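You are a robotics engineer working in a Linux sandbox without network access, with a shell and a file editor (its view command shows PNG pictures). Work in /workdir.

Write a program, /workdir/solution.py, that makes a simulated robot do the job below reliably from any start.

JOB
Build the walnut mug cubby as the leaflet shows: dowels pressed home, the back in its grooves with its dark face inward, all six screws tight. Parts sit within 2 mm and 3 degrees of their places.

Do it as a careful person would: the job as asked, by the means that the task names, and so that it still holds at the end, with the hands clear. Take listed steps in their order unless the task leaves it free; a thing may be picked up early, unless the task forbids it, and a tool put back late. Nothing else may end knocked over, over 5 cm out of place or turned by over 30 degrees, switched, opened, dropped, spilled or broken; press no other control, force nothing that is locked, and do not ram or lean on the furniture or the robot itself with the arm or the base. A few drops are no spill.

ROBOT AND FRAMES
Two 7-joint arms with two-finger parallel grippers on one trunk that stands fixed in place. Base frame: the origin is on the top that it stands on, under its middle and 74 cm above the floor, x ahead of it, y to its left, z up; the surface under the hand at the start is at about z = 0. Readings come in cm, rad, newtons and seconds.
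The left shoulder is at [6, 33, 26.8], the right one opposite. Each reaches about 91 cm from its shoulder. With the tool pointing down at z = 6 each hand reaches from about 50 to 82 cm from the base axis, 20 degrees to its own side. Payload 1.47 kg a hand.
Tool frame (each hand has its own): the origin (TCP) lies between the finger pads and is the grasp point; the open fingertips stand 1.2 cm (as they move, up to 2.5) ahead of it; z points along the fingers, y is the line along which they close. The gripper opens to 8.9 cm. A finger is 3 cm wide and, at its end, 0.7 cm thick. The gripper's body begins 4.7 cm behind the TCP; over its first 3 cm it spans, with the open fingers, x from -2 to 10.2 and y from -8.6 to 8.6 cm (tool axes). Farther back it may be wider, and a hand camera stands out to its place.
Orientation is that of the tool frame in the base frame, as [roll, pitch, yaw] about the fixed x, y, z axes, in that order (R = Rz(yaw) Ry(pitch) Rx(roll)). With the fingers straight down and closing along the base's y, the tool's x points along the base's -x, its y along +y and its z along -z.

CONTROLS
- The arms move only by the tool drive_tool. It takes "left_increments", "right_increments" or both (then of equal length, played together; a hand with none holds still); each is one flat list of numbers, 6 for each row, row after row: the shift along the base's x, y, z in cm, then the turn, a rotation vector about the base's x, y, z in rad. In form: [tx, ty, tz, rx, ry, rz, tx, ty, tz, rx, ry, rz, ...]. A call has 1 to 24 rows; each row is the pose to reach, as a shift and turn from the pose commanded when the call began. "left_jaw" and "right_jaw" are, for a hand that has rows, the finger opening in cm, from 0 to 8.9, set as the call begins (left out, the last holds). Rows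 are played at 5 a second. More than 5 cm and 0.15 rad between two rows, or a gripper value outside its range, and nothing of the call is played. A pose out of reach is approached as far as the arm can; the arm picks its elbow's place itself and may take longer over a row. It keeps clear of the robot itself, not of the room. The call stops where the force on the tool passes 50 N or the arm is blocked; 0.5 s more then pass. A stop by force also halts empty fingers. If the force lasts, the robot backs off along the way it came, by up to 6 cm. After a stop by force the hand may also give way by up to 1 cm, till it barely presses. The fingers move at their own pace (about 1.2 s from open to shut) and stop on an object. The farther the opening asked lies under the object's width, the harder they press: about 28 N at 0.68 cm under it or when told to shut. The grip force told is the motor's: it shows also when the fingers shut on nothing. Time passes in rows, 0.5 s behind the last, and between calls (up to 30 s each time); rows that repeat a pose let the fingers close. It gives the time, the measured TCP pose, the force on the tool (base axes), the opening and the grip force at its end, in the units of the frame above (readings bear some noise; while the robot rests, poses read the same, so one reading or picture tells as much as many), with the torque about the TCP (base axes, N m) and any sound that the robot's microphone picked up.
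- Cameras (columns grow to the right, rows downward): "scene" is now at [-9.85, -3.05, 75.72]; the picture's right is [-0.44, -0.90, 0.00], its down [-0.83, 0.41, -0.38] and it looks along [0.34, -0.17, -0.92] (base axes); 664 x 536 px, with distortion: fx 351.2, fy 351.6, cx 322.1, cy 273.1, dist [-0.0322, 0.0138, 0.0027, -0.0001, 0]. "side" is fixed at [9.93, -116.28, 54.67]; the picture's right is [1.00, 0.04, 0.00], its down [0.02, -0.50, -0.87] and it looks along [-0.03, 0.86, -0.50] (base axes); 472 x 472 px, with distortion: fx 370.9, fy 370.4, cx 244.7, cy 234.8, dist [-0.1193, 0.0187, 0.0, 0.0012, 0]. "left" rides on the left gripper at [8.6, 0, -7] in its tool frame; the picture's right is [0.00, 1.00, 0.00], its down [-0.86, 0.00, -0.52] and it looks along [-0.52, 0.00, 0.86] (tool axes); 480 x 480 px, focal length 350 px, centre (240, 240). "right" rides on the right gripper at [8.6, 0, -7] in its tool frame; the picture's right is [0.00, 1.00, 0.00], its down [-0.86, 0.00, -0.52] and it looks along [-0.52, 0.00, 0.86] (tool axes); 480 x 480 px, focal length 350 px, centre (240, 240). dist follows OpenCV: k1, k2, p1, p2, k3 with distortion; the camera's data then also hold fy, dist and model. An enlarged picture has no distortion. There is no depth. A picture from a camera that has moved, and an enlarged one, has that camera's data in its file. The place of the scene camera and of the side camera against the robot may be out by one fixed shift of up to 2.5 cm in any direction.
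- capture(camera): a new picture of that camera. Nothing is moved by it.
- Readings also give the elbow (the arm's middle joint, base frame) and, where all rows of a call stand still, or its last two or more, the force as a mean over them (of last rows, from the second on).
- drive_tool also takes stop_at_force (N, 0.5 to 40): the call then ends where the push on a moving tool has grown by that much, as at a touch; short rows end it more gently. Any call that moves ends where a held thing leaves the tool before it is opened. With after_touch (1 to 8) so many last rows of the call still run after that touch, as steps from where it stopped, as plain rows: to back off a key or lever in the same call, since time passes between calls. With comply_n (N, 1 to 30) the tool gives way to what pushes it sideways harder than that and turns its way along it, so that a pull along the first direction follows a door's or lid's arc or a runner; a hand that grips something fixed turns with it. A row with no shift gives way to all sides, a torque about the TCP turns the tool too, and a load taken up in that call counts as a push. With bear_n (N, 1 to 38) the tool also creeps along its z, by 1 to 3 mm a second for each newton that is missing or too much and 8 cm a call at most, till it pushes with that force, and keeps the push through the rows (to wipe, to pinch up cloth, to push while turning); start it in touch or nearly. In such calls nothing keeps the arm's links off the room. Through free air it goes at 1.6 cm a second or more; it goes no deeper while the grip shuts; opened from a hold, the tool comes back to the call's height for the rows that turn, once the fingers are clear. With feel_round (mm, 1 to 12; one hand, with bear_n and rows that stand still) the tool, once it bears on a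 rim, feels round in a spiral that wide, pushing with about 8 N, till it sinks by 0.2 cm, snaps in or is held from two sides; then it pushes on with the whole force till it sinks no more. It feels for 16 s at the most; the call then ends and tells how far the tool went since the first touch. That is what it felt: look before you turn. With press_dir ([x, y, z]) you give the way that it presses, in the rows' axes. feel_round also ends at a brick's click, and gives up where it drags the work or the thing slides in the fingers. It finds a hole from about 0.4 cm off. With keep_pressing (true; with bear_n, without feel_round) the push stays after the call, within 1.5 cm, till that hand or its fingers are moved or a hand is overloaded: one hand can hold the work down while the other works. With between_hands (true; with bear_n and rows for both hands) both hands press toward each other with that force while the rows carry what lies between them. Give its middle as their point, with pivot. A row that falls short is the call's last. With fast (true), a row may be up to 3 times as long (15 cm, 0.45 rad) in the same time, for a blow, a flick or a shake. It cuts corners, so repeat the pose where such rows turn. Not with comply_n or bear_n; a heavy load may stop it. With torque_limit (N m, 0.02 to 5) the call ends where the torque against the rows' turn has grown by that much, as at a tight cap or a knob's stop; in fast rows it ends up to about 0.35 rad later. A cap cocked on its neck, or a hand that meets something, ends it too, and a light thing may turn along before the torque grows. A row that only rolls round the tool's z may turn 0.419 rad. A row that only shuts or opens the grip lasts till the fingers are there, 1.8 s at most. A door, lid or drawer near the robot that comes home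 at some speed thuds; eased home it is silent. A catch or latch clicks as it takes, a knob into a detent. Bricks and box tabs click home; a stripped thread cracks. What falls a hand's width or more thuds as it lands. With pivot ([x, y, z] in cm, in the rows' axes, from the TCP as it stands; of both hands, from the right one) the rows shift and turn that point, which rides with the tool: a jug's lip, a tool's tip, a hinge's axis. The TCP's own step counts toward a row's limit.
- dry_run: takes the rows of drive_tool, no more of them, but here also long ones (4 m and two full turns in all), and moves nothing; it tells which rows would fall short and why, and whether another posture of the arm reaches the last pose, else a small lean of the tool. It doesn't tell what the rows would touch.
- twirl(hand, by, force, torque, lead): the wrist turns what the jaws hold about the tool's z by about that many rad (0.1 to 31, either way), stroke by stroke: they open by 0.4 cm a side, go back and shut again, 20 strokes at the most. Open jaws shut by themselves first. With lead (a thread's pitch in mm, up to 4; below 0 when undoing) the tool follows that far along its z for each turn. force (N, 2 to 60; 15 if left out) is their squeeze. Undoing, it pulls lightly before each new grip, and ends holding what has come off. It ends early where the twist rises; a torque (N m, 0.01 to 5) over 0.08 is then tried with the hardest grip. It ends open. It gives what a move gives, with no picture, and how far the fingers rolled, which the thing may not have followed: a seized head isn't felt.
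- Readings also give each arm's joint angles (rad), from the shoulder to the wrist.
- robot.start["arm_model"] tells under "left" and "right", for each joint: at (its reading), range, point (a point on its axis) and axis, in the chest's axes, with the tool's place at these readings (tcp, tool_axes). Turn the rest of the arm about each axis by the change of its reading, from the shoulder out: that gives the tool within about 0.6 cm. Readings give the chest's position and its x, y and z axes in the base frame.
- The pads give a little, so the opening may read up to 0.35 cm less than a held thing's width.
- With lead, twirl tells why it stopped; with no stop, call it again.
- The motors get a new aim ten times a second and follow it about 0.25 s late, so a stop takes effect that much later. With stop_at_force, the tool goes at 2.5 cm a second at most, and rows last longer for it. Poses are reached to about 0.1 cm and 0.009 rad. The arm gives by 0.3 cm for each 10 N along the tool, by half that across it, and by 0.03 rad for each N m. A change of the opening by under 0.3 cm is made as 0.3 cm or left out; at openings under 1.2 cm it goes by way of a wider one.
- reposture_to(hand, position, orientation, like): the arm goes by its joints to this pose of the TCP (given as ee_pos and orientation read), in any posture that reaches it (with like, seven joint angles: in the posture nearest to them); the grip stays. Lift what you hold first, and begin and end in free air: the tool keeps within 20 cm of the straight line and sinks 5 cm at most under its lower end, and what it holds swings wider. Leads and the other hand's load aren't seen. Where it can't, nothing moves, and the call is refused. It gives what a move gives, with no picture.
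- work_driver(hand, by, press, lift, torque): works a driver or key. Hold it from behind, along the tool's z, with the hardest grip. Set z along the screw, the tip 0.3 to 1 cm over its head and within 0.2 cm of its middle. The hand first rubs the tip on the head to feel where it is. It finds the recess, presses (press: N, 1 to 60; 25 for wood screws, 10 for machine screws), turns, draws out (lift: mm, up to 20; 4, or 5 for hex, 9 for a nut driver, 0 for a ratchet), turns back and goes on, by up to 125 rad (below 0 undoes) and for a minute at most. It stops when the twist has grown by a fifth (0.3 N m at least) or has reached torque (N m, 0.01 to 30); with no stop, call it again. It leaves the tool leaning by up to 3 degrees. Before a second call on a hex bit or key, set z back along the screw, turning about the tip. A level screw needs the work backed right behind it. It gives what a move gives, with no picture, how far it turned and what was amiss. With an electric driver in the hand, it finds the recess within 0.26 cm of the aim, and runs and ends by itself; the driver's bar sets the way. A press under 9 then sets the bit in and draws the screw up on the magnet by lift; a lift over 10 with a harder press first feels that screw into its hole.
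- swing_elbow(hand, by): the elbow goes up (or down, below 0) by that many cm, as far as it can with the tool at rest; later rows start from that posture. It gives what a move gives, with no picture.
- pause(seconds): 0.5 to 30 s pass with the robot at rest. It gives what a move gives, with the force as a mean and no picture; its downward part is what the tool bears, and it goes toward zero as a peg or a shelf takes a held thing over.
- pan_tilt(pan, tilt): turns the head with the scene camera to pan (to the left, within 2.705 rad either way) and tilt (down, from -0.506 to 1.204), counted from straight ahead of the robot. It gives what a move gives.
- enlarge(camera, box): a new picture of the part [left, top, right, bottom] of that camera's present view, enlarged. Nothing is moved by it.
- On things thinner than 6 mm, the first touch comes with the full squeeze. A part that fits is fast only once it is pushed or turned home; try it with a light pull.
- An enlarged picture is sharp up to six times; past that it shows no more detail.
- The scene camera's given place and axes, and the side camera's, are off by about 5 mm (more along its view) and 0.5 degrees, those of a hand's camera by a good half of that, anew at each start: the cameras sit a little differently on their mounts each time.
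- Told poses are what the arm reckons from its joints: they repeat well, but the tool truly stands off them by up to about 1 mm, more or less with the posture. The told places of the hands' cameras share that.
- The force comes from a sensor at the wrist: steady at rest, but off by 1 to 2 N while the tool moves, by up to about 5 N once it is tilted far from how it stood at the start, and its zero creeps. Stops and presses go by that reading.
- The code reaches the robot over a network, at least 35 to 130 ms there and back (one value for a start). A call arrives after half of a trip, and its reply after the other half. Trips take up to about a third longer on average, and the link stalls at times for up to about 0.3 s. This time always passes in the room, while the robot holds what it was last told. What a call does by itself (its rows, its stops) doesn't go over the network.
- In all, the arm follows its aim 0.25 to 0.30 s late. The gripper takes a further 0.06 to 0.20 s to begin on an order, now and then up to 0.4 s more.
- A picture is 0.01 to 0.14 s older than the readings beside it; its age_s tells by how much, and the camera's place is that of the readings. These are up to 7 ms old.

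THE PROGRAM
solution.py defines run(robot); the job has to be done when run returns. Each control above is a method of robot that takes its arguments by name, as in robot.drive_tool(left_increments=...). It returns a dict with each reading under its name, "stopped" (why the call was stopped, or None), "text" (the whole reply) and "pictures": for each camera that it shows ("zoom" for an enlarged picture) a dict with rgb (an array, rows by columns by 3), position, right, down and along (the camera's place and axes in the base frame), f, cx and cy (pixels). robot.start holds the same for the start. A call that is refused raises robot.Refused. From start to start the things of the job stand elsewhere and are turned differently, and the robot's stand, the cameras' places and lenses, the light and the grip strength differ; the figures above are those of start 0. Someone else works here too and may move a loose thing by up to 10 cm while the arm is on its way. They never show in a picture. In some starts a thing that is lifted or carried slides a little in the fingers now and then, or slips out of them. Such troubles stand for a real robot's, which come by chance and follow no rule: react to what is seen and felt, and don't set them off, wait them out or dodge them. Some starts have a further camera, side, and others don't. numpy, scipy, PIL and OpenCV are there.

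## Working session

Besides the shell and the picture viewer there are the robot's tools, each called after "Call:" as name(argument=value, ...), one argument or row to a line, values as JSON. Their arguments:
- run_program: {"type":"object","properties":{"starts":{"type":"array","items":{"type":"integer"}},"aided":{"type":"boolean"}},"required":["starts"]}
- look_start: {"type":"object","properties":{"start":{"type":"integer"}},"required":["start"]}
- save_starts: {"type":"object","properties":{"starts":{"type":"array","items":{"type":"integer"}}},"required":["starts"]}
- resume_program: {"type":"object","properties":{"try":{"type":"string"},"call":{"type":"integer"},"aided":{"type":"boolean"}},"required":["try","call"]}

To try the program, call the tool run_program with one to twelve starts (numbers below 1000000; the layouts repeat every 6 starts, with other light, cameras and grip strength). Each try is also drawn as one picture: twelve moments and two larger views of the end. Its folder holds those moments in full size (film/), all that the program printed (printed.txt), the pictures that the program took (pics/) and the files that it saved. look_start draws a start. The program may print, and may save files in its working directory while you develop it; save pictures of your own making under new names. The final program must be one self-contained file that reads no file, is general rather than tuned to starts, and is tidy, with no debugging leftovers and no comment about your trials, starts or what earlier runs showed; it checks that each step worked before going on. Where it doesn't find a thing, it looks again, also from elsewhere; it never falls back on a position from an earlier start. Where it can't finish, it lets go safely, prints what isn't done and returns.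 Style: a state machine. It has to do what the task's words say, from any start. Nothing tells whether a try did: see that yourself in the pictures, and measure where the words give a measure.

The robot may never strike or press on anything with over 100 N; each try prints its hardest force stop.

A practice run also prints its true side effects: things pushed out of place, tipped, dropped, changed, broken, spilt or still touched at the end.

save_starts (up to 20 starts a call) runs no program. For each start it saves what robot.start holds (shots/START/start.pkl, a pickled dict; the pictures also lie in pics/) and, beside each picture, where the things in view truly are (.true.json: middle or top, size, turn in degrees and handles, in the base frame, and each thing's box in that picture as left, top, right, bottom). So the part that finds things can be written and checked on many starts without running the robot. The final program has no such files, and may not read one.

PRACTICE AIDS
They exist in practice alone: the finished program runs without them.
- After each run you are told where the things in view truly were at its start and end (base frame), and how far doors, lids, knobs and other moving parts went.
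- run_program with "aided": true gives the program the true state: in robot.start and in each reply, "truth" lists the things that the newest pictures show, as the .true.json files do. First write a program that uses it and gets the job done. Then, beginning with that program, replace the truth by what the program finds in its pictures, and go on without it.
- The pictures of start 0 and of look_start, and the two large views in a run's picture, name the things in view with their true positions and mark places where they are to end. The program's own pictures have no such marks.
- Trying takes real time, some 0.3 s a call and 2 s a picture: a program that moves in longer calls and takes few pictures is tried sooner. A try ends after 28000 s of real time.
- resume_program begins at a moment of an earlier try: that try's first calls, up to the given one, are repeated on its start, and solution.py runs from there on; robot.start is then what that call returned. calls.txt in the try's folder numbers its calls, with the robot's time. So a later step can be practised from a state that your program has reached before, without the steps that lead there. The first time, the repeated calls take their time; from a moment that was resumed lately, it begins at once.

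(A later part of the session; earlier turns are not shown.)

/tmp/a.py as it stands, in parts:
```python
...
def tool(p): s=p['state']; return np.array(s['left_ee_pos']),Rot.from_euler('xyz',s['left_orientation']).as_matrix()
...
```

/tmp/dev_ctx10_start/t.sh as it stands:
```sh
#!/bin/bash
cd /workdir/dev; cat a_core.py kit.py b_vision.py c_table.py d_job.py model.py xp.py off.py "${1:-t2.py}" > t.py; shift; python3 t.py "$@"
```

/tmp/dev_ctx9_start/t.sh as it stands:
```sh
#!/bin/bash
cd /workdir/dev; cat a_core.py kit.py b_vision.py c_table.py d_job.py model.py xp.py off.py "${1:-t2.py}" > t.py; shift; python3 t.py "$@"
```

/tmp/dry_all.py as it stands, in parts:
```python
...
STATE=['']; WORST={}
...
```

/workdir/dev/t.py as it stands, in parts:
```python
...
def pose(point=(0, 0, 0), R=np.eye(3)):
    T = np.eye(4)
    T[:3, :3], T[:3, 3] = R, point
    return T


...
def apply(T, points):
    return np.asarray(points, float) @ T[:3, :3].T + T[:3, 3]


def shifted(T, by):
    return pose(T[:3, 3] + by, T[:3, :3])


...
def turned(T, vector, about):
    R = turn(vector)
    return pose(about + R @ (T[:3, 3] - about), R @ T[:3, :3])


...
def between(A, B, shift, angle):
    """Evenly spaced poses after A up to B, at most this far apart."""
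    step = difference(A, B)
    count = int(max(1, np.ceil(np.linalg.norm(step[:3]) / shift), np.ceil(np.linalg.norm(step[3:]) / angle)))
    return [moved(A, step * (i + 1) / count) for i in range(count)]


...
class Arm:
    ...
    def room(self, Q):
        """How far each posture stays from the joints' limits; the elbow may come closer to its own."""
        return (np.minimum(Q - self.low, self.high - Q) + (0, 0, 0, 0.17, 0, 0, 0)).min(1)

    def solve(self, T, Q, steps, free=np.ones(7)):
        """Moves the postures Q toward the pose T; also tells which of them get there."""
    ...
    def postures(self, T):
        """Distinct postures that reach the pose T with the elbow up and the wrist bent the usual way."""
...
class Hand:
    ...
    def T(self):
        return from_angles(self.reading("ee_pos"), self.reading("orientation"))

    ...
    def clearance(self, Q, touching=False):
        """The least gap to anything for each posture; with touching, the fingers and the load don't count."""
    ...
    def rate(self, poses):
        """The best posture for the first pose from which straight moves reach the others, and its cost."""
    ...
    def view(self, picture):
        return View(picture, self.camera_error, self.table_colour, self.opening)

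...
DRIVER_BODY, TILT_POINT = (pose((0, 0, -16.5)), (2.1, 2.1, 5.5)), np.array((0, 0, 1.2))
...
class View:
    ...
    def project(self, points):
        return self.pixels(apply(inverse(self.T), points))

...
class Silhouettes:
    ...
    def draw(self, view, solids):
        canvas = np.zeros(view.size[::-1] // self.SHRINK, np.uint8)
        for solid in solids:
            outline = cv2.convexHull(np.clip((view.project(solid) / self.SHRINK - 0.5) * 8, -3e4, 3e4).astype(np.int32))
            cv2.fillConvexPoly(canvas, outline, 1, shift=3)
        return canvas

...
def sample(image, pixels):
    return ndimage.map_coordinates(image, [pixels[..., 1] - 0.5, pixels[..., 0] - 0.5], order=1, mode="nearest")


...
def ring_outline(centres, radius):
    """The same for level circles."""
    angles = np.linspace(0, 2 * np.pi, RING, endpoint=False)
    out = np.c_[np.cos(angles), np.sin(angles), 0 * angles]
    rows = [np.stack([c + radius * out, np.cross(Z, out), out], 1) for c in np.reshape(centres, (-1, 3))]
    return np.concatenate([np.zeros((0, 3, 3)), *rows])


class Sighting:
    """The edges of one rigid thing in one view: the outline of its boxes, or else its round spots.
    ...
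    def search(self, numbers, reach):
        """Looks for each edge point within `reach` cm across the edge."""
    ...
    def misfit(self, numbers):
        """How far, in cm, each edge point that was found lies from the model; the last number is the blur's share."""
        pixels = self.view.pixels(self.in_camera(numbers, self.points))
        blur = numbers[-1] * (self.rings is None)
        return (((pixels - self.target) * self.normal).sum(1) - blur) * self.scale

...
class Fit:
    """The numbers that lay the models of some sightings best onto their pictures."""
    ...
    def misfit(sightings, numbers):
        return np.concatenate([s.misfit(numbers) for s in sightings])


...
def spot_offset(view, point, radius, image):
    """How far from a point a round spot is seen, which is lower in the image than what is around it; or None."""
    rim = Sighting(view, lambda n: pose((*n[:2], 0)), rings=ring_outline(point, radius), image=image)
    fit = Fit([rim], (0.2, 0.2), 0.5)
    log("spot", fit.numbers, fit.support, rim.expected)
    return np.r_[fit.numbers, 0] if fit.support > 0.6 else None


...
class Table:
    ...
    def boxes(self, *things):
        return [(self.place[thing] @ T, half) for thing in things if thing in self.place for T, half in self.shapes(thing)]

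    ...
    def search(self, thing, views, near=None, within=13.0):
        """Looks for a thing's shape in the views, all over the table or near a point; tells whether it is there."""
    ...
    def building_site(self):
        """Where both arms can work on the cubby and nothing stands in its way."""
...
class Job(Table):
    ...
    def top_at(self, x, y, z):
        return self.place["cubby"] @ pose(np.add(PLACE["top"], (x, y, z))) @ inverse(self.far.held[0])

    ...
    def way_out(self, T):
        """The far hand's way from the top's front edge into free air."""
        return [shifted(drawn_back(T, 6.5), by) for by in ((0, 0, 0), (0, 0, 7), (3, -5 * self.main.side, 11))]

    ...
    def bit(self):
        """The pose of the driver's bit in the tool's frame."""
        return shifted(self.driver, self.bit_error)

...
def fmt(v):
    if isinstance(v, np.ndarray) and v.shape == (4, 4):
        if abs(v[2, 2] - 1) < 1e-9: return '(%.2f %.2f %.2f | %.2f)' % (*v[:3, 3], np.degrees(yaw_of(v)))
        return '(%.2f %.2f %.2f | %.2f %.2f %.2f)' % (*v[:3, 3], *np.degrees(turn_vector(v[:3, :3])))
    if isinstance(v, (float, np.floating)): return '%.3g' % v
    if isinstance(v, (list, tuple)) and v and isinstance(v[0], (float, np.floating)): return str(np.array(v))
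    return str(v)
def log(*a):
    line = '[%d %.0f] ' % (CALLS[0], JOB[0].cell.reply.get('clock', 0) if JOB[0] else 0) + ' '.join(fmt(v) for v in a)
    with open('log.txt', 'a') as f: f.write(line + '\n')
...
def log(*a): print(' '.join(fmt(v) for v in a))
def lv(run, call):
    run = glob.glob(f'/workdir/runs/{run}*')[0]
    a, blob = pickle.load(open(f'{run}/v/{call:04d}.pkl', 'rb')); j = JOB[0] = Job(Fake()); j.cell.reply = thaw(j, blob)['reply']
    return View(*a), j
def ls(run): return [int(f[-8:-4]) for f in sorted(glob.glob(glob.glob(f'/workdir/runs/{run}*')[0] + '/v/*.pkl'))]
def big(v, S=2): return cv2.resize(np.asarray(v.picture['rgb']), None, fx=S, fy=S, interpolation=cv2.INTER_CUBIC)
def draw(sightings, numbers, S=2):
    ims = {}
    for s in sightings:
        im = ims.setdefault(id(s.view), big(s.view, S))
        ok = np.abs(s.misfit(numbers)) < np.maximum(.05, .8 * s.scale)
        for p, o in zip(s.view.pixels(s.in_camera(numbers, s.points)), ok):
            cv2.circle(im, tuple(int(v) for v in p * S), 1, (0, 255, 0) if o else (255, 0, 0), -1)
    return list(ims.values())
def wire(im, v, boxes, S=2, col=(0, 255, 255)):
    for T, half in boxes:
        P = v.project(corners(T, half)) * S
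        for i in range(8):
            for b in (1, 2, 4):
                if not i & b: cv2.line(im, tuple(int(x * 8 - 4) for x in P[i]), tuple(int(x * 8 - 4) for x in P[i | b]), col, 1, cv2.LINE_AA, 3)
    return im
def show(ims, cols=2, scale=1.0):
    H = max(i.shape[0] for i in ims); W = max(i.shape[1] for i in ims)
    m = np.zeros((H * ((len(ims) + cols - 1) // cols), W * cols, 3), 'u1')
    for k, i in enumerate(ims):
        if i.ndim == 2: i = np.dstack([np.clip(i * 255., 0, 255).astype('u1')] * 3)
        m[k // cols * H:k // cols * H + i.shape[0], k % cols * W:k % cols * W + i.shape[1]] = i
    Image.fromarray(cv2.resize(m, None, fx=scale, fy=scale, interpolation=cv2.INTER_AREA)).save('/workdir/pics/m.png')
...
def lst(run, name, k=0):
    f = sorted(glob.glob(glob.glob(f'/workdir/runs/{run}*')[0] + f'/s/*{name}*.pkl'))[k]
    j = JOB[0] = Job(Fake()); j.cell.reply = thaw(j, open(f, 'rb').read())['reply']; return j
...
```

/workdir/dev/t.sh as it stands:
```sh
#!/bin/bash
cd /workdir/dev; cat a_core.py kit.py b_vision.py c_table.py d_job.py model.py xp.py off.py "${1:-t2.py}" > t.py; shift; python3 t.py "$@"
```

View /workdir/pics/m.png

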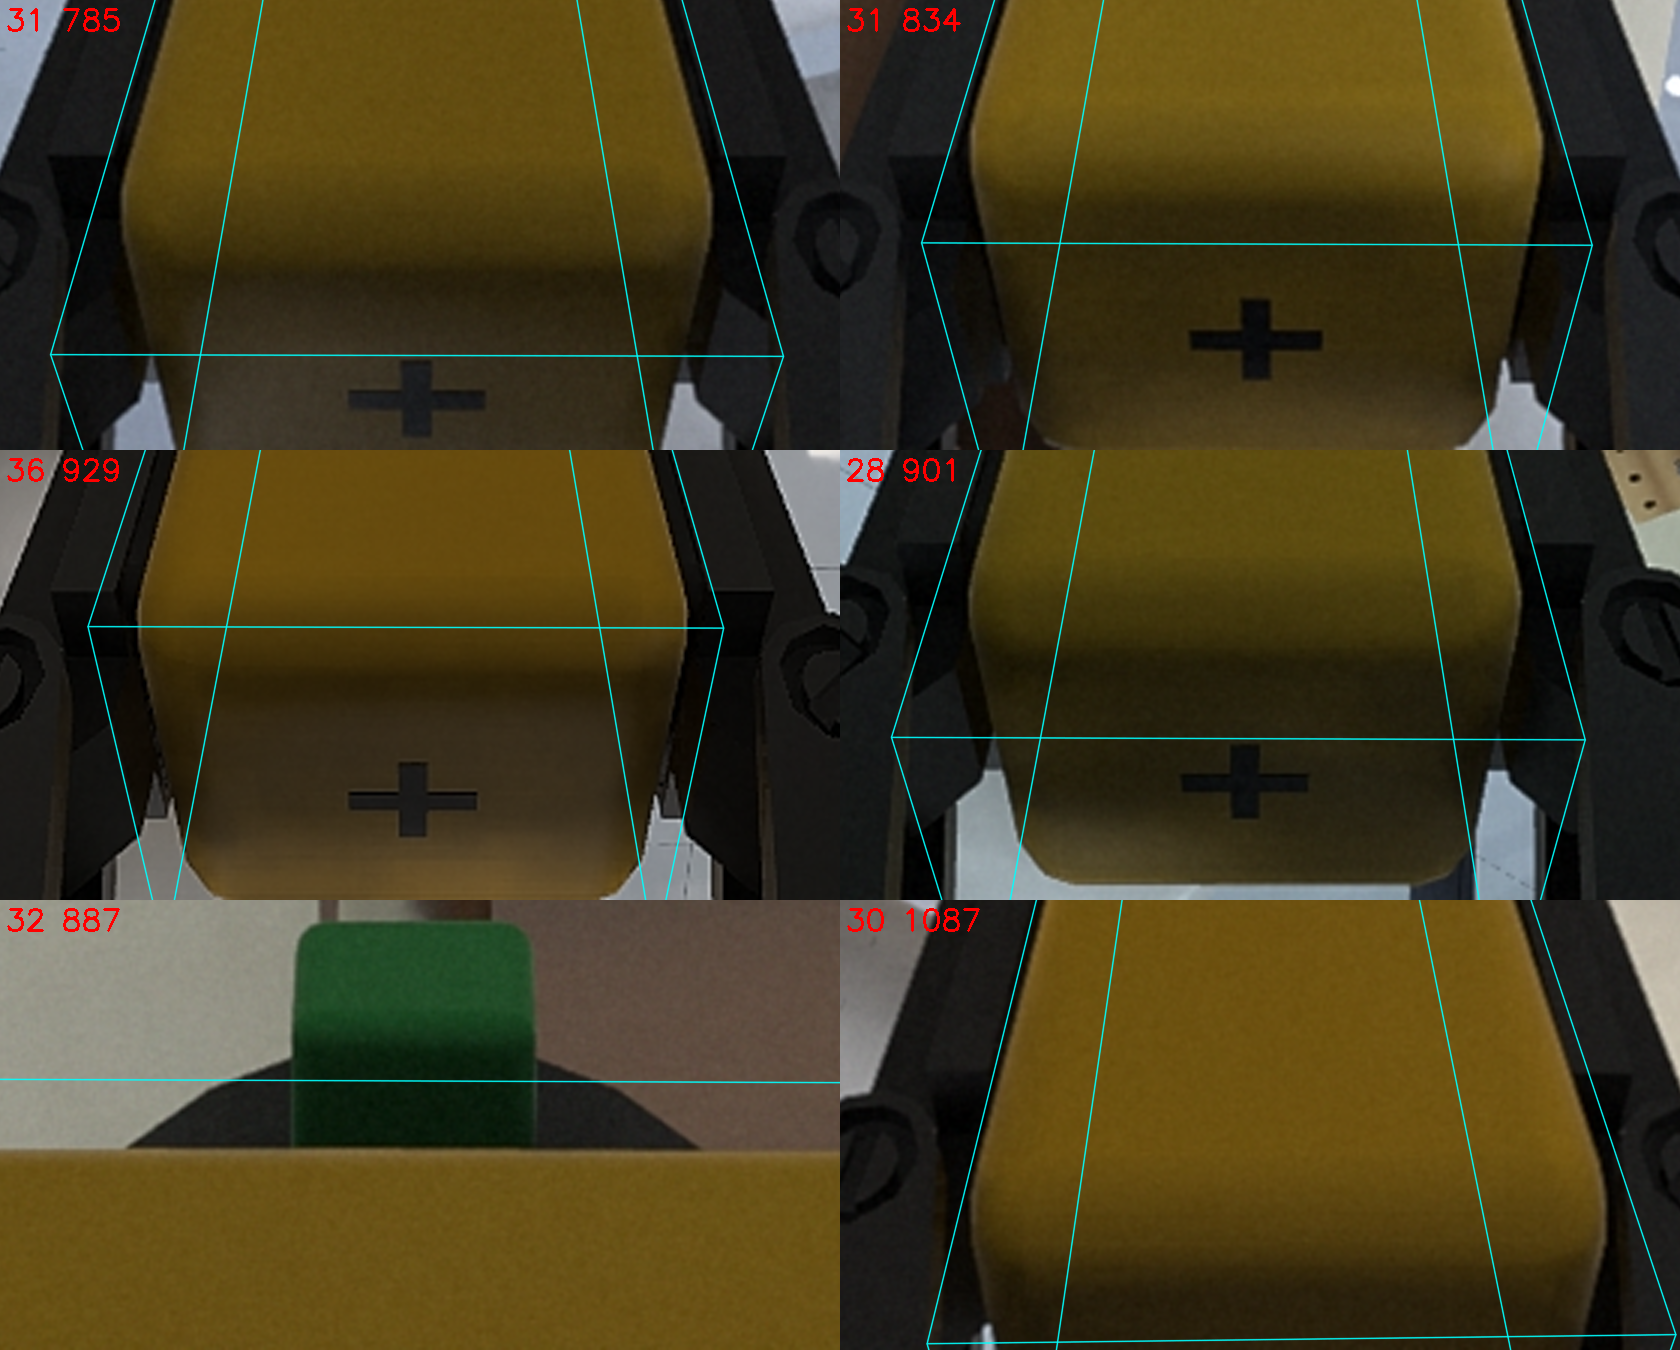

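```bash
cd /workdir/dev; cat > t2.py <<'EOF'
import re
def mark_slide(view, bit):
    u, v = np.mgrid[-0.7:0.71:0.04, -0.7:0.71:0.04].reshape(2, -1)
    cross = (np.minimum(abs(u), abs(v)) < 0.11) & (np.maximum(abs(u), abs(v)) < 0.5)
    slides = np.arange(-1, 3, 0.01)
    patches = sample(view.unyellow, view.project(apply(view.tool @ bit, np.c_[u, v, 0 * u] + np.outer(slides - 22, Z)[:, None])))
    match = np.corrcoef(cross, patches)[0, 1:]
    return slides[np.nanargmax(match)], np.nanmax(match)
def placed(start, n): return turned(shifted(start, n[:3]), (*n[3:5], 0), TILT_POINT)
def head_ring(view, bit):
    rows = ring_outline((0,0,-0.25), 0.4)
    rim = Sighting(view, lambda n: view.tool @ bit @ pose((*n[:2], 0)), rings=rows, image=100 * view.red)
    fit = Fit([rim], (0.3, 0.3), 0.5)
    return fit, rim
ims=[]
for run in ('066_start28','066_start31','066_start36','066_start32'):
    L=open(glob.glob(f'/workdir/runs/{run}')[0]+'/log.txt').read()
    first=int(re.search(r'\[(\d+) \d+\] STATE lift_driver',L).group(1))
    cs=[c for c in ls(run) if c>first]
    print(run)
    for a,b,c in zip(cs,cs[1:],cs[2:]):
        v,j=lv(run,a)
        if v.f>351 or j.driver is None: continue
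        v2,_=lv(run,b); v3,j3=lv(run,c)
        if v2.f<351 or v3.f<351: continue
        D=j3.driver
        s,m=mark_slide(v,D)
        if m<.5: continue
        for k in range(3):
            D=D@pose(s*Z)
            body = Sighting(v2, lambda n: v2.tool @ placed(D, n), [DRIVER_BODY], image=v2.unyellow, rounding=0.7)
            fit = Fit([body], (.001,.001,.001,.02,.04), 0.6); D=placed(D,fit.numbers)
            s,m=mark_slide(v,D)
        out=[a,'est',j3.bit[:3,3].round(2),'new',D[:3,3].round(2),'m %.2f sup %.2f'%(m,fit.support)]
        if j3.screw_on:
            f,rim=head_ring(v3,D); out+=['ring',f.numbers.round(2),'%.2f'%f.support,'aim err',(apply(D,(*f.numbers,3.25))-apply(j3.bit,(0,0,3.25))).round(2)]
            im=draw([rim],f.solution,2)[0]; p=(v3.project(apply(v3.tool@D,(0,0,0)))*2).astype(int); ims.append(im[max(p[1]-200,0):p[1]+150,max(p[0]-175,0):p[0]+175])
        print(*out)
show(ims,5,1)
EOF
./t.sh t2.py
```

```text
066_start28
884 est [ 0.    0.02 18.38] new [-0.26  0.03 18.57] m 0.76 sup 1.00
907 est [-0.12 -0.02 19.23] new [-0.1  -0.02 19.27] m 0.90 sup 0.74 ring [0.05 0.01] 0.62 aim err [0.06 0.   0.04]
921 est [-0.25 -0.07 18.65] new [-0.67 -0.18 18.98] m 0.91 sup 1.00
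935 est [-0.41 -0.09 18.76] new [-0.51 -0.11 19.01] m 0.89 sup 0.73
958 est [-0.47  0.04 19.09] new [-0.62  0.01 19.39] m 0.92 sup 0.75 ring [0.06 0.02] 0.56 aim err [-0.12 -0.    0.3 ]
972 est [-0.57 -0.   19.1 ] new [-0.86 -0.08 19.34] m 0.93 sup 0.97
987 est [-0.87 -0.08 18.94] new [-1.21 -0.19 19.21] m 0.93 sup 0.90
1001 est [-1.17 -0.07 18.67] new [-1.58 -0.2  18.99] m 0.93 sup 0.93
1016 est [-1.6 -0.  18.3] new [-2.14 -0.18 18.68] m 0.93 sup 0.86
1027 est [-1.81 -0.07 18.41] new [-2.14 -0.02 18.67] m 0.79 sup 1.00
1045 est [-1.87 -0.07 18.45] new [-2.15 -0.02 18.66] m 0.79 sup 1.00
1086 est [-0.21  0.02 18.51] new [-0.23  0.02 18.67] m 0.72 sup 0.71
066_start31
766 est [ 0.23 -0.03 18.69] new [ 0.24 -0.03 18.92] m 0.60 sup 0.78
785 est [ 0.34 -0.01 18.99] new [-0.11 -0.11 19.36] m 0.91 sup 0.95 ring [0.13 0.09] 0.50 aim err [-0.4  -0.04  0.36]
800 est [ 0.3  -0.07 18.93] new [ 0.21 -0.09 19.42] m 0.90 sup 0.79
814 est [ 0.36 -0.11 18.9 ] new [ 0.34 -0.12 19.43] m 0.88 sup 0.79
834 est [ 0.18  0.01 19.26] new [ 0.15  0.02 19.83] m 0.91 sup 0.78
849 est [ 0.14 -0.02 19.67] new [-0.09 -0.04 20.33] m 0.92 sup 0.76
867 est [-0.03 -0.06 19.8 ] new [-0.57  0.09 20.27] m 0.90 sup 0.61
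883 est [-0.04 -0.05 19.82] new [-0.12 -0.05 20.33] m 0.91 sup 0.78
902 est [-0.04 -0.06 19.82] new [-0.11 -0.06 20.33] m 0.91 sup 0.75
919 est [-0.03 -0.06 19.81] new [-0.56  0.08 20.27] m 0.91 sup 0.61
936 est [-0.04 -0.06 19.82] new [-0.12 -0.06 20.33] m 0.92 sup 0.78
952 est [-0.04 -0.06 19.82] new [-0.13 -0.07 20.33] m 0.91 sup 0.78
066_start36
807 est [ 0.32  0.01 18.82] new [-0.07  0.12 19.12] m 0.78 sup 1.00
826 est [ 0.08  0.09 18.97] new [-0.09  0.07 19.11] m 0.84 sup 1.00 ring [ 0.28 -0.03] 0.50 aim err [ 0.07 -0.06  0.14]
845 est [ 0.09  0.06 18.99] new [-0.09  0.09 19.11] m 0.80 sup 1.00
864 est [ 0.03  0.08 18.94] new [-0.2   0.12 19.08] m 0.84 sup 1.00 ring [ 0.28 -0.06] 0.50 aim err [ 0.02 -0.01  0.14]
881 est [-0.    0.04 18.95] new [-0.21  0.1  19.07] m 0.82 sup 1.00
896 est [-0.12  0.03 19.48] new [-0.32  0.11 19.6 ] m 0.81 sup 1.00 ring [ 0.3  -0.08] 0.50 aim err [ 0.08 -0.01  0.13]
912 est [-0.14  0.01 19.53] new [-0.37  0.05 19.57] m 0.85 sup 1.00
929 est [-0.32  0.05 19.61] new [-0.45  0.08 19.56] m 0.80 sup 1.00 ring [ 0.35 -0.08] 0.50 aim err [ 0.23 -0.05 -0.04]
066_start32
```

View /workdir/pics/m.png

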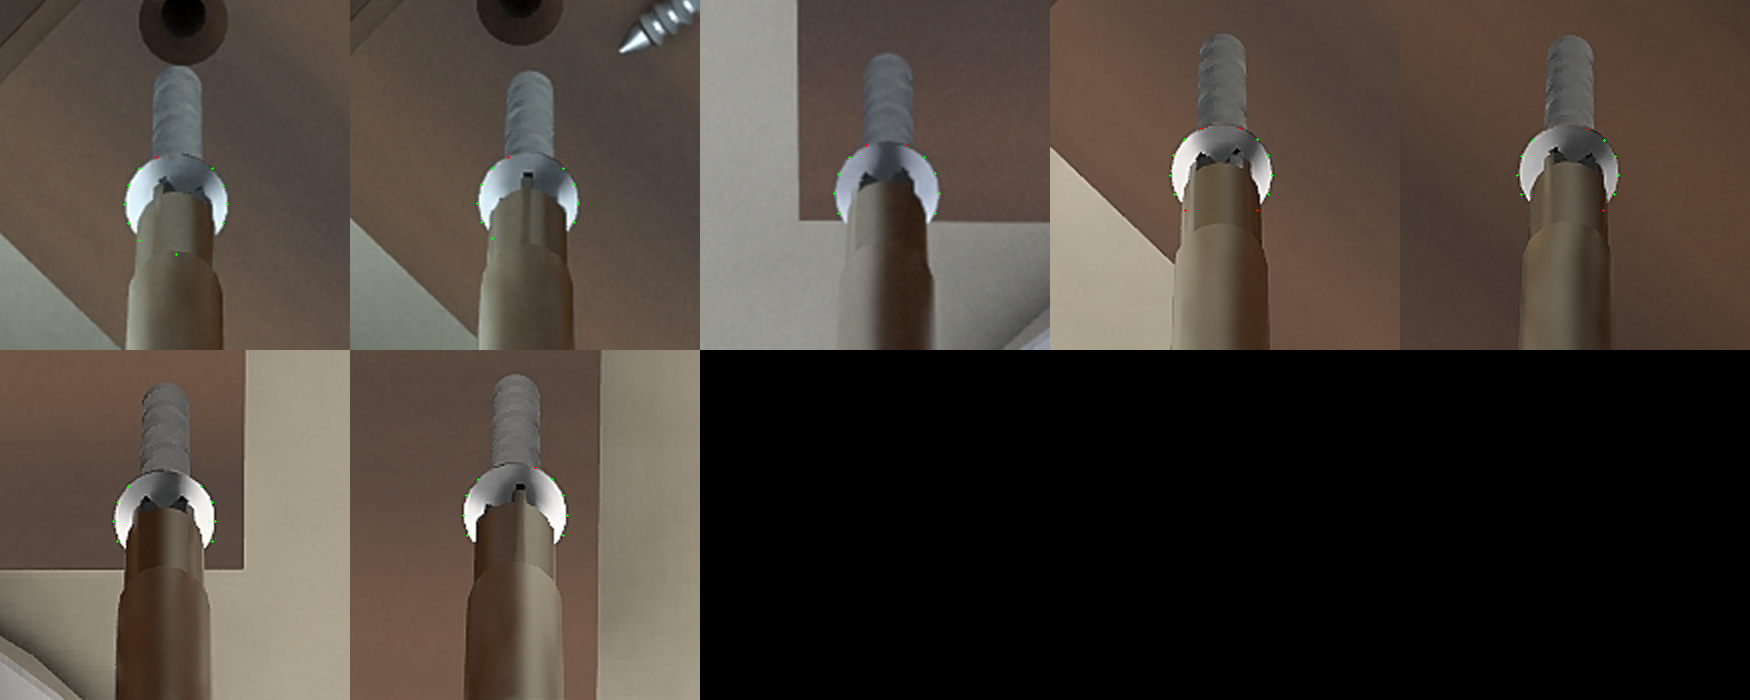

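```bash
cd /workdir/dev; grep -nE '^ *91[0-4]\b' /workdir/runs/066_start28/calls.txt | cut -c1-400; cat > t2.py <<'EOF'
import re
# hole offsets before drives
for run in ('066_start28','066_start31','066_start36','066_start32','066_start33'):
    L=open(f'/workdir/runs/{run}/log.txt').read()
    out=[]
    for m in re.finditer(r'\[(\d+) \d+\] shank',L):
        c=int(m.group(1)); v,j=lv(run,c)
        hole=apply(j.place['cubby'],j.hole)
        if j.screw_on and np.linalg.norm((v.tool[:3,3]-hole)[:2])<3:
            log=lambda *a:None
            off=spot_offset(v,hole,0.39,v.grey); out.append((c,None if off is None else (off@v.tool[:3,:3])[:2].round(2)))
    print(run,*out)
def placed(start, n): return turned(shifted(start, n[:3]), (*n[3:5], 0), TILT_POINT)
for s in (28,29,30,31,32,33,34,35,36,37):
    run=f'066_start{s}'; L=open(f'/workdir/runs/{run}/log.txt').read()
    c=int(re.search(r'\[(\d+) \d+\] body',L).group(1)); v,j=lv(run,c)
    res=[]
    for r in (.5,.7,.9):
        D=j.driver
        body = Sighting(v, lambda n: v.tool @ placed(D, n), [DRIVER_BODY], image=v.unyellow, rounding=r)
        fit=Fit([body],(.2,.2,.5,.001,.002),.6); res.append((r,fit.numbers[:3].round(2),round(fit.solution[-1],2),round(float(np.std(body.misfit(fit.solution))),3)))
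    print(s,D[2,3].round(2),*res)
EOF
./t.sh t2.py
```

```text
910:910 1580.5 s pause
911:911 1580.6 s enlarge
912:912 1581.5 s drive_tool
913:913 1636.2 s work_driver
914:914 1637.8 s drive_tool
066_start28 (911, array([ 0.01, -0.03])) (918, array([ 0.03, -0.06])) (962, array([ 0.02, -0.04])) (969, None)
066_start31 (789, array([ 0.04, -0.01])) (797, array([ 0.05, -0.02]))
066_start36 (830, array([ 0.06, -0.03])) (837, None) (868, array([-0.02, -0.04])) (875, None) (900, array([0.01, 0.01])) (907, None) (933, array([ 0.04, -0.02]))
066_start32 (854, array([ 0.04, -0.01])) (861, array([ 0.09, -0.04])) (887, array([ 0., -0.])) (894, None) (919, array([-0.01,  0.01])) (926, None) (949, array([-0.02,  0.02])) (956, None) (980, array([-0.,  0.])) (987, None) (1047, array([-0.06,  0.02])) (1054, None)
066_start33 (902, None) (909, None) (940, array([-0.06,  0.  ])) (947, array([ 0.12, -0.09])) (975, array([0.02, 0.01])) (982, None) (1005, None) (1012, None) (1036, array([0.01, 0.02])) (1043, None) (1069, array([-0.  ,  0.02])) (1076, None)
28 18.72 (0.5, array([-0.22,  0.01, -0.09]), np.float64(0.02), 0.004) (0.7, array([-0.07,  0.01, -0.28]), np.float64(-0.0), 0.003) (0.9, array([-0.01,  0.05, -0.24]), np.float64(-0.01), 0.038)
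29 18.75 (0.5, array([-0.19,  0.  ,  0.01]), np.float64(0.02), 0.011) (0.7, array([-0.03,  0.01, -0.19]), np.float64(-0.0), 0.01) (0.9, array([ 0.13,  0.01, -0.39]), np.float64(-0.02), 0.009)
30 18.75 (0.5, array([-0.07,  0.03, -0.04]), np.float64(0.0), 0.014) (0.7, array([ 0.09,  0.03, -0.19]), np.float64(-0.02), 0.01) (0.9, array([ 0.23,  0.04, -0.34]), np.float64(-0.03), 0.011)
31 18.65 (0.5, array([-0.01, -0.04,  0.27]), np.float64(0.01), 0.004) (0.7, array([ 0.15, -0.04,  0.07]), np.float64(-0.01), 0.005) (0.9, array([0.13, 0.02, 0.27]), np.float64(-0.01), 0.061)
32 18.7 (0.5, array([-0.16, -0.01, -0.03]), np.float64(0.02), 0.013) (0.7, array([-0.  , -0.01, -0.19]), np.float64(-0.0), 0.011) (0.9, array([ 0.16, -0.01, -0.16]), np.float64(-0.02), 0.041)
33 18.67 (0.5, array([-0.06,  0.02,  0.05]), np.float64(0.01), 0.008) (0.7, array([ 0.08,  0.03, -0.1 ]), np.float64(-0.01), 0.007) (0.9, array([0.11, 0.07, 0.01]), np.float64(-0.01), 0.044)
34 18.65 (0.5, array([-0.1,  0. , -0. ]), np.float64(0.01), 0.008) (0.7, array([ 0.05,  0.01, -0.17]), np.float64(-0.01), 0.006) (0.9, array([0.04, 0.07, 0.  ]), np.float64(-0.0), 0.056)
35 18.7 (0.5, array([-0.08, -0.02,  0.07]), np.float64(0.01), 0.011) (0.7, array([ 0.08, -0.02, -0.06]), np.float64(-0.01), 0.014) (0.9, array([ 0.23, -0.01, -0.27]), np.float64(-0.03), 0.011)
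36 18.64 (0.5, array([-0.04, -0.02,  0.  ]), np.float64(0.0), 0.014) (0.7, array([ 0.12, -0.01, -0.18]), np.float64(-0.02), 0.013) (0.9, array([0.09, 0.05, 0.04]), np.float64(-0.01), 0.06)
37 18.71 (0.5, array([-0.12, -0.03, -0.01]), np.float64(0.01), 0.004) (0.7, array([ 0.03, -0.02, -0.18]), np.float64(-0.01), 0.005) (0.9, array([ 0.03,  0.03, -0.03]), np.float64(-0.01), 0.053)
```

```bash
cd /workdir/runs; awk -F'[][ ]' '$2>=290' 066_start38/log.txt | grep -vE 'spot' | cut -c1-200 | awk 'NR<=14 || !/held left [-0]/ || NR%4==0' | head -70; cd ../dev; cat > t2.py <<'EOF'
import re
run='066_start38'
L=open(f'/workdir/runs/{run}/log.txt').read()
c0=int(re.search(r'\[(\d+) \d+\] STATE set_upright',L).group(1))
ims=[]
for call in [c for c in ls(run) if c>c0-22][:15]:
    v,j=lv(run,call)
    im=big(v,1); h=j.main
    if h.held: wire(im,v,[(h.T@h.held[0],h.held[1])],1)
    wire(im,v,j.boxes('cubby'),1,(255,0,255))
    cv2.putText(im,str(call),(5,30),0,1,(255,0,0),2); ims.append(im)
show(ims,5,0.7)
EOF
./t.sh t2.py
```

```text
[291 474] held left 0 [-0.035 -0.006  0.202 -0.001 -0.001  0.001] share 0.574 0.574 doubt [0.022 0.027 0.097 0.001 0.002 0.005]
[291 474] held left 0 [-0.037 -0.006  0.216 -0.001 -0.001  0.001] share 0.574 0.574 doubt [0.022 0.027 0.1   0.001 0.002 0.005]
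[291 474] held left 0.2 [-0.038 -0.006  0.215 -0.001 -0.201  0.001] share 0.574 0.574 doubt [0.022 0.027 0.101 0.002 0.002 0.005]
[291 474] held left -0.2 [ 0.485 -0.008 -0.233  0.001  0.047 -0.002] share 0.619 0.619 doubt [0.045 0.032 0.25  0.015 0.067 0.007]
[291 474] held left 0.4 [ 0.264  0.043 -0.386  0.012 -0.157  0.008] share 0.28 0.459 doubt [0.468 0.047 0.363 0.014 0.045 0.006]
[291 474] held left -0.4 [ 0.238 -0.028 -0.921  0.003  0.043 -0.002] share 0.524 0.357 doubt [0.069 0.035 0.3   0.015 0.075 0.007]
[291 474] held left 0.6 [-0.48   0.056  0.38   0.003  0.003  0.001] share 0.219 0.156 doubt [1.254 0.116 1.352 0.015 0.079 0.008]
[291 474] held left -0.6 [ 0.881 -0.038 -1.035  0.002  0.021 -0.001] share 0.34 0.255 doubt [0.189 0.033 0.299 0.015 0.078 0.008]
[295 482] sink 1 0 -0.325
[297 484] pull 0.4 -0.08
[302 490] sink 0 0 -0.335
[304 493] pull 0.2 -0.1
[305 496] second touch [-0.08  -0.066 -0.315]
[307 498] pull -0.2 -0.11
[312 504] sink 0.13 0 -0.335
[314 506] pull 0.2 -0.07
[315 510] second touch [-0.26  -0.066 -0.335]
[317 512] pull 0.2 -0.11
[323 519] sink -0.13 0 -0.335
[325 522] pull 0.2 -0.1
[326 525] second touch [ 0.08   0.044 -0.325]
[328 527] pull 0.3 -0.09
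[333 533] sink 0 0.12 -0.395
[335 535] pull 0.2 -0.13
[336 538] second touch [-0.13  -0.126 -0.345]
[338 541] pull 0.1 -0.08
[342 546] sink 0 -0.12 -0.335
[344 548] pull 0.1 -0.09
[345 551] second touch [-0.06   0.094 -0.315]
[347 554] pull 0.4 -0.12
[352 559] sink 0.26 0 -0.345
[354 562] pull 0.2 -0.07
[355 565] second touch [-0.41  -0.046 -0.325]
[357 568] pull 0.3 -0.09
[364 575] sink -0.26 0 -0.305
[366 578] pull 0.2 0.16
[367 582] second touch [-0.07  -0.166 -0.245]
[369 585] pull 0.5 -0.11
[371 588] TROUBLE set_upright the left side doesn't go onto its dowels None
[371 588] STATE set_upright left side [ 3.5 16.2  1.6] real 449
[376 592] track cubby [0. 0. 0.] share 0 [0. 0.] doubt [0.5  0.5  0.03]
[383 602] track cubby [-1.154  0.09   3.707] share 0.988 [0.986 1.   ] doubt [0.013 0.017 0.001]
[383 602] TROUBLE set_upright the bottom has been moved None
[383 602] STATE square_up left side [ 3.5 16.2  1.6] real 461
[386 607] track cubby [0.006 0.019 0.03 ] share 0.965 [0.965 0.   ] doubt [0.019 0.05  0.002]
[386 607] site (28.50 24.00 0.00 | 4.00) cubby (27.04 23.97 0.00 | 10.53) [1.461 2.71  0.252]
[390 615] TROUBLE square_up the right hand can't reach its place None
[390 615] STATE square_up left side [ 3.5 16.2  1.6] real 472
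[393 620] track cubby [-0.022 -0.019  0.01 ] share 0.974 [0.974 0.   ] doubt [0.019 0.05  0.002]
[393 620] site (28.50 24.00 0.00 | 4.00) cubby (27.02 23.94 0.00 | 10.54) [1.48  2.731 0.256]
[395 624] TROUBLE square_up the right hand can't reach its place None
[395 624] STATE square_up left side [ 3.5 16.2  1.6] real 481
[398 629] track cubby [-0.032  0.024 -0.016] share 0.974 [0.974 0.   ] doubt [0.019 0.049 0.002]
[398 629] site (28.50 24.00 0.00 | 4.00) cubby (26.99 23.96 0.00 | 10.52) [1.515 2.763 0.299]
[400 634] TROUBLE square_up the right hand can't reach its place None
[400 634] STATE square_up left side [ 3.5 16.2  1.6] real 488
[403 639] track cubby [ 0.025 -0.046  0.034] share 0.973 [0.973 0.   ] doubt [0.019 0.05  0.002]
[403 639] site (28.50 24.00 0.00 | 4.00) cubby (27.02 23.92 0.00 | 10.56) [1.483 2.739 0.247]
[405 644] TROUBLE square_up the right hand can't reach its place None
[405 644] STATE square_up left side [ 3.5 16.2  1.6] real 497
[408 648] track cubby [ 0.013 -0.009 -0.017] share 0.982 [0.982 0.   ] doubt [0.019 0.05  0.002]
[408 648] site (28.50 24.00 0.00 | 4.00) cubby (27.03 23.92 0.00 | 10.54) [1.469 2.722 0.234]
[410 653] TROUBLE square_up the right hand can't reach its place None
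[410 653] STATE square_up left side [ 3.5 16.2  1.6] real 508
[413 658] track cubby [-0.01   0.019 -0.007] share 0.965 [0.965 0.   ] doubt [0.019 0.05  0.002]
[413 658] site (28.50 24.00 0.00 | 4.00) cubby (27.02 23.93 0.00 | 10.53) [1.481 2.732 0.254]
[415 663] TROUBLE square_up the right hand can't reach its place None
[415 663] STATE square_up left side [ 3.5 16.2  1.6] real 514
```

View /workdir/pics/m.png

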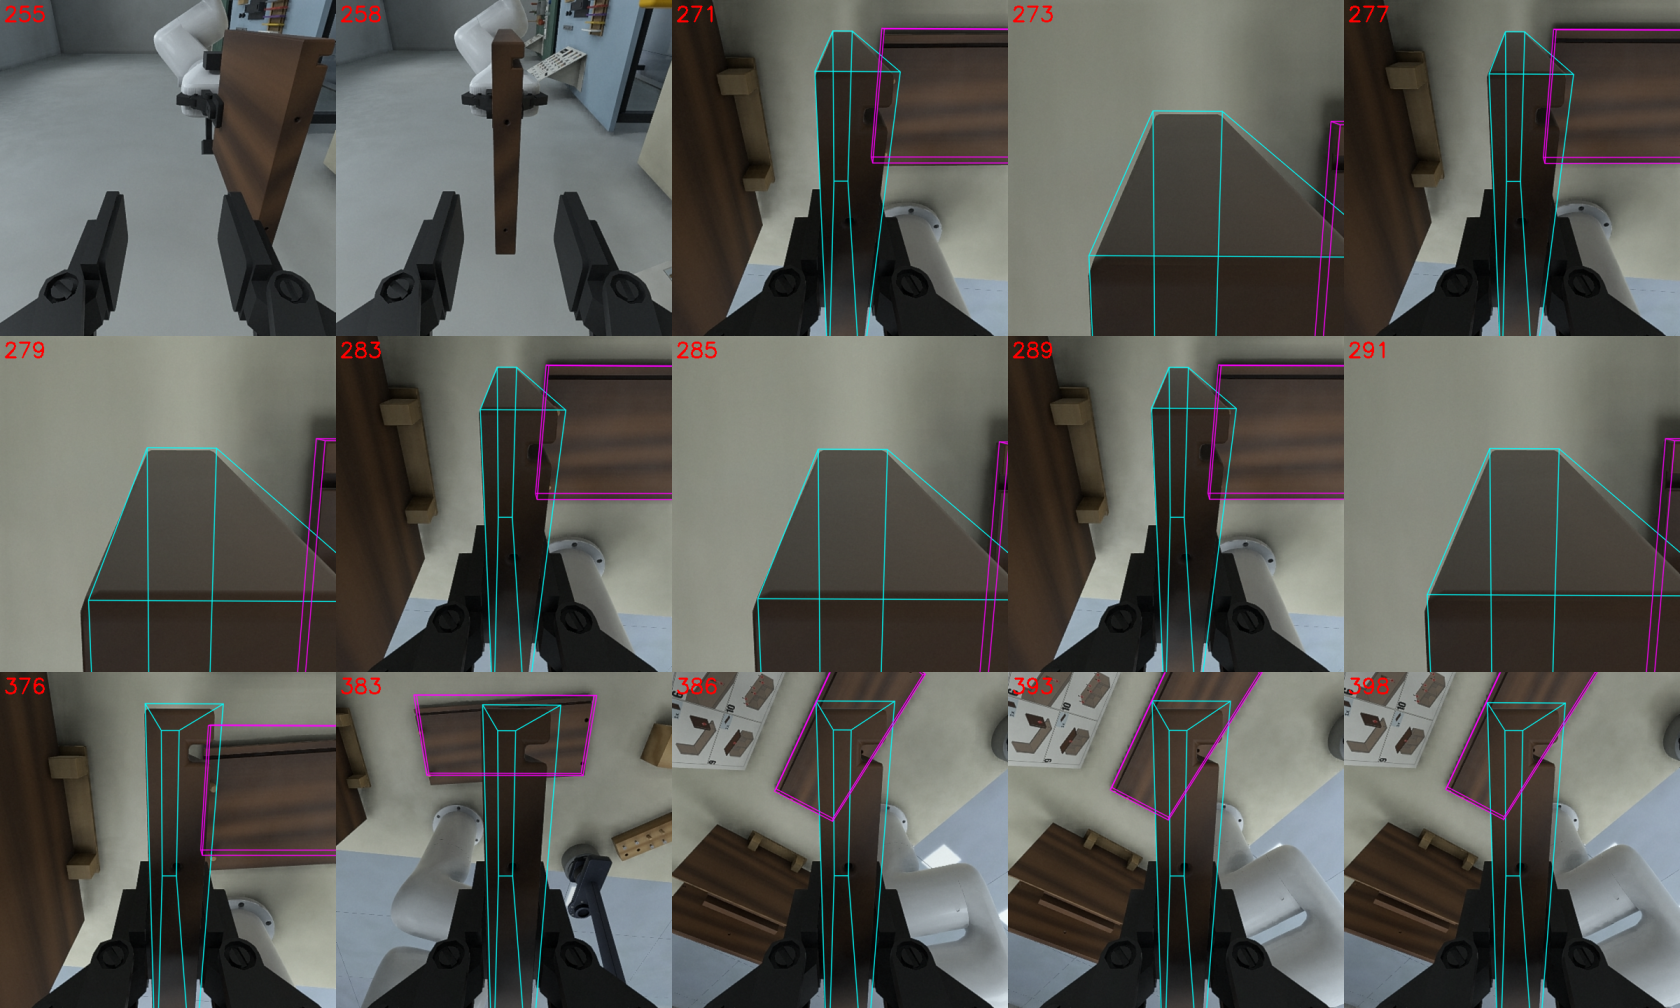

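```bash
cd /workdir/dev; cat > t2.py <<'EOF'
j=lst('066_start27','lay_top',0); h=j.far; side=j.main.side
print(fmt(j.place['cubby']), fmt(j.building_site()), fmt(h.held[0]), h.q, j.main.q)
home=j.top_at(0,0,0)
poses=[j.top_at(-2.5,-3*side,4), j.top_at(0,0,2), home, *j.way_out(home)]
Q=h.arm.postures(poses[0]); print(Q.round(2), h.clearance(Q))
now=Q
for A,B in zip(poses,poses[1:]):
    for T in between(A,B,4,.2):
        now,good=h.arm.solve(T,now,6); print(T[:3,3].round(1),good*1,h.clearance(now,True).round(1),h.arm.room(now).round(2))
import re
for f in sorted(glob.glob('/workdir/runs/06[56]*/log.txt')):
    run=f.split('/')[3]
    try: j=lst(run,'lay_top',0)
    except Exception: continue
    h=j.far; side=j.main.side; home=j.top_at(0,0,0)
    print(run,fmt(j.place['cubby']), fmt(j.building_site()), h.rate([j.top_at(-2.5,-3*side,4), j.top_at(0,0,2), home, *j.way_out(home)]))
EOF
./t.sh t2.py; cd ../runs; grep -h 'held ' 06[3-6]*/log.txt | awk '{for(i=1;i<=NF;i++) if($i=="share") print $4,$5,int($(i+1)*10)/10}' | sort | uniq -c | awk '$3==0'
```

```text
(25.79 26.71 0.00 | 2.32) (26.50 26.00 0.00 | 6.00) (-0.46 -0.01 11.68 | -34.09 -107.31 -107.18) [ 0.995 -0.403 -0.065  1.904 -2.505  1.121  0.363] [-0.342 -0.606  0.012  1.868  0.007  1.883 -0.005]
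[[ 1.59 -0.18  0.    2.75 -2.47  1.1   1.23]
 [ 1.99 -0.2  -0.4   2.76 -2.48  1.15  1.17]
 [ 1.19 -0.19  0.4   2.74 -2.45  1.06  1.28]] [0.02 0.02 0.02]
[17.9 15.6 23.7] [1 1 1] [-0.1  0.  -0.3] [0.54 0.53 0.55]
[19.1 17.2 22.7] [1 1 1] [ 0.  0. -0.] [0.5  0.49 0.5 ]
[19.1 17.2 20.7] [1 1 1] [-0.6 -0.8 -0.5] [0.49 0.49 0.48]
[17.3 14.4 20.7] [1 1 1] [-0.6 -0.5 -0.6] [0.55 0.54 0.55]
[15.6 11.7 20.7] [1 1 1] [-0.4 -0.4 -0.4] [0.5  0.49 0.5 ]
[15.6 11.7 24.2] [1 1 1] [0.2 0.2 0.2] [0.5  0.49 0.51]
[15.6 11.7 27.7] [1 1 1] [0.7 0.7 0.7] [0.51 0.5  0.53]
[17.1  9.2 29.7] [1 1 1] [3.6 3.6 3.6] [0.45 0.43 0.48]
[18.6  6.7 31.7] [1 1 1] [4.4 4.4 4.4] [0.41 0.38 0.44]
065_start19 (27.55 24.06 0.00 | 7.52) (28.50 24.00 0.00 | 4.00) (array([ 1.397, -0.32 ,  0.   ,  2.871, -2.782,  1.011,  1.378]), np.float64(1.5459312646777175))
065_start20 (28.21 24.28 0.00 | 6.43) (28.50 24.00 0.00 | 4.00) (array([ 1.4  , -0.295,  0.   ,  2.852, -2.758,  1.023,  1.366]), np.float64(1.2685289053697697))
065_start21 (26.07 26.27 0.00 | 4.12) (26.50 26.00 0.00 | 6.00) (array([ 1.536, -0.213,  0.   ,  2.781, -2.563,  1.073,  1.268]), np.float64(1.0637140085039025))
065_start22 (27.82 24.68 0.00 | 2.74) (28.50 24.00 0.00 | 4.00) (array([ 1.504, -0.251,  0.   ,  2.819, -2.567,  1.078,  1.275]), np.float64(0.5325770051107905))
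065_start23 (27.41 23.50 0.00 | 4.48) (28.50 24.00 0.00 | 4.00) (array([ 1.475, -0.315,  0.   ,  2.872, -2.631,  1.046,  1.301]), np.float64(0.5056682826064733))
065_start25 (27.96 24.33 0.00 | 2.32) (28.50 24.00 0.00 | 4.00) (array([ 1.505, -0.256,  0.   ,  2.827, -2.567,  1.082,  1.272]), np.float64(0.5278074295064288))
065_start26 (26.94 23.98 0.00 | 8.29) (28.50 24.00 0.00 | 4.00) (array([ 1.402, -0.332,  0.   ,  2.881, -2.79 ,  1.006,  1.377]), np.float64(1.6389208689666757))
066_start27 (25.79 26.71 0.00 | 2.32) (26.50 26.00 0.00 | 6.00) (array([ 1.59 , -0.18 ,  0.   ,  2.751, -2.467,  1.104,  1.228]), np.float64(inf))
066_start28 (27.52 24.60 0.00 | 1.07) (28.50 24.00 0.00 | 4.00) (array([ 1.55 , -0.239,  0.   ,  2.81 , -2.491,  1.101,  1.239]), np.float64(0.6039695789899058))
066_start29 (27.03 23.81 0.00 | 3.82) (28.50 24.00 0.00 | 4.00) (array([ 1.504, -0.303,  0.   ,  2.859, -2.587,  1.054,  1.278]), np.float64(0.519685586755926))
066_start30 (27.72 -23.87 0.00 | -3.44) (27.50 -23.50 0.00 | -5.00) (array([ 1.487, -0.292,  0.   ,  2.852, -2.597,  1.058,  1.283]), np.float64(0.5361388896383186))
066_start31 (27.54 24.06 0.00 | 2.70) (28.50 24.00 0.00 | 4.00) (array([ 1.514, -0.272,  0.   ,  2.842, -2.56 ,  1.083,  1.266]), np.float64(0.5287184915742849))
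066_start32 (29.45 24.20 0.00 | 6.15) (28.50 24.00 0.00 | 4.00) (array([ 1.36 , -0.292,  0.   ,  2.845, -2.796,  1.011,  1.377]), np.float64(1.7214225341272573))
066_start33 (26.64 26.87 0.00 | 3.77) (26.50 26.00 0.00 | 6.00) (array([ 1.521, -0.197,  0.   ,  2.759, -2.573,  1.058,  1.279]), np.float64(0.6283127127196289))
066_start34 (27.86 24.28 0.00 | 3.37) (28.50 24.00 0.00 | 4.00) (array([ 1.482, -0.277,  0.   ,  2.841, -2.609,  1.06 ,  1.289]), np.float64(0.5509397124995125))
066_start35 (27.63 24.60 0.00 | 5.90) (28.50 24.00 0.00 | 4.00) (array([ 1.441, -0.284,  0.   ,  2.843, -2.697,  1.036,  1.336]), np.float64(0.5123430479817876))
066_start36 (27.31 -24.14 0.00 | -2.95) (27.50 -23.50 0.00 | -5.00) (array([ 1.514, -0.277,  0.   ,  2.839, -2.562,  1.065,  1.267]), np.float64(0.520207185611935))
066_start37 (28.07 23.25 0.00 | 1.48) (28.50 24.00 0.00 | 4.00) (array([ 1.518, -0.29 ,  0.   ,  2.851, -2.527,  1.078,  1.252]), np.float64(0.4932767971839506))
      2 left 0 0.4
      7 left 0 0.5
      4 left 0 0.7
     57 left 0 0.8
    139 left 0 0.9
     11 left 0 1
      3 right 0 0.7
     28 right 0 0.8
    108 right 0 0.9
      4 right 0 1
```

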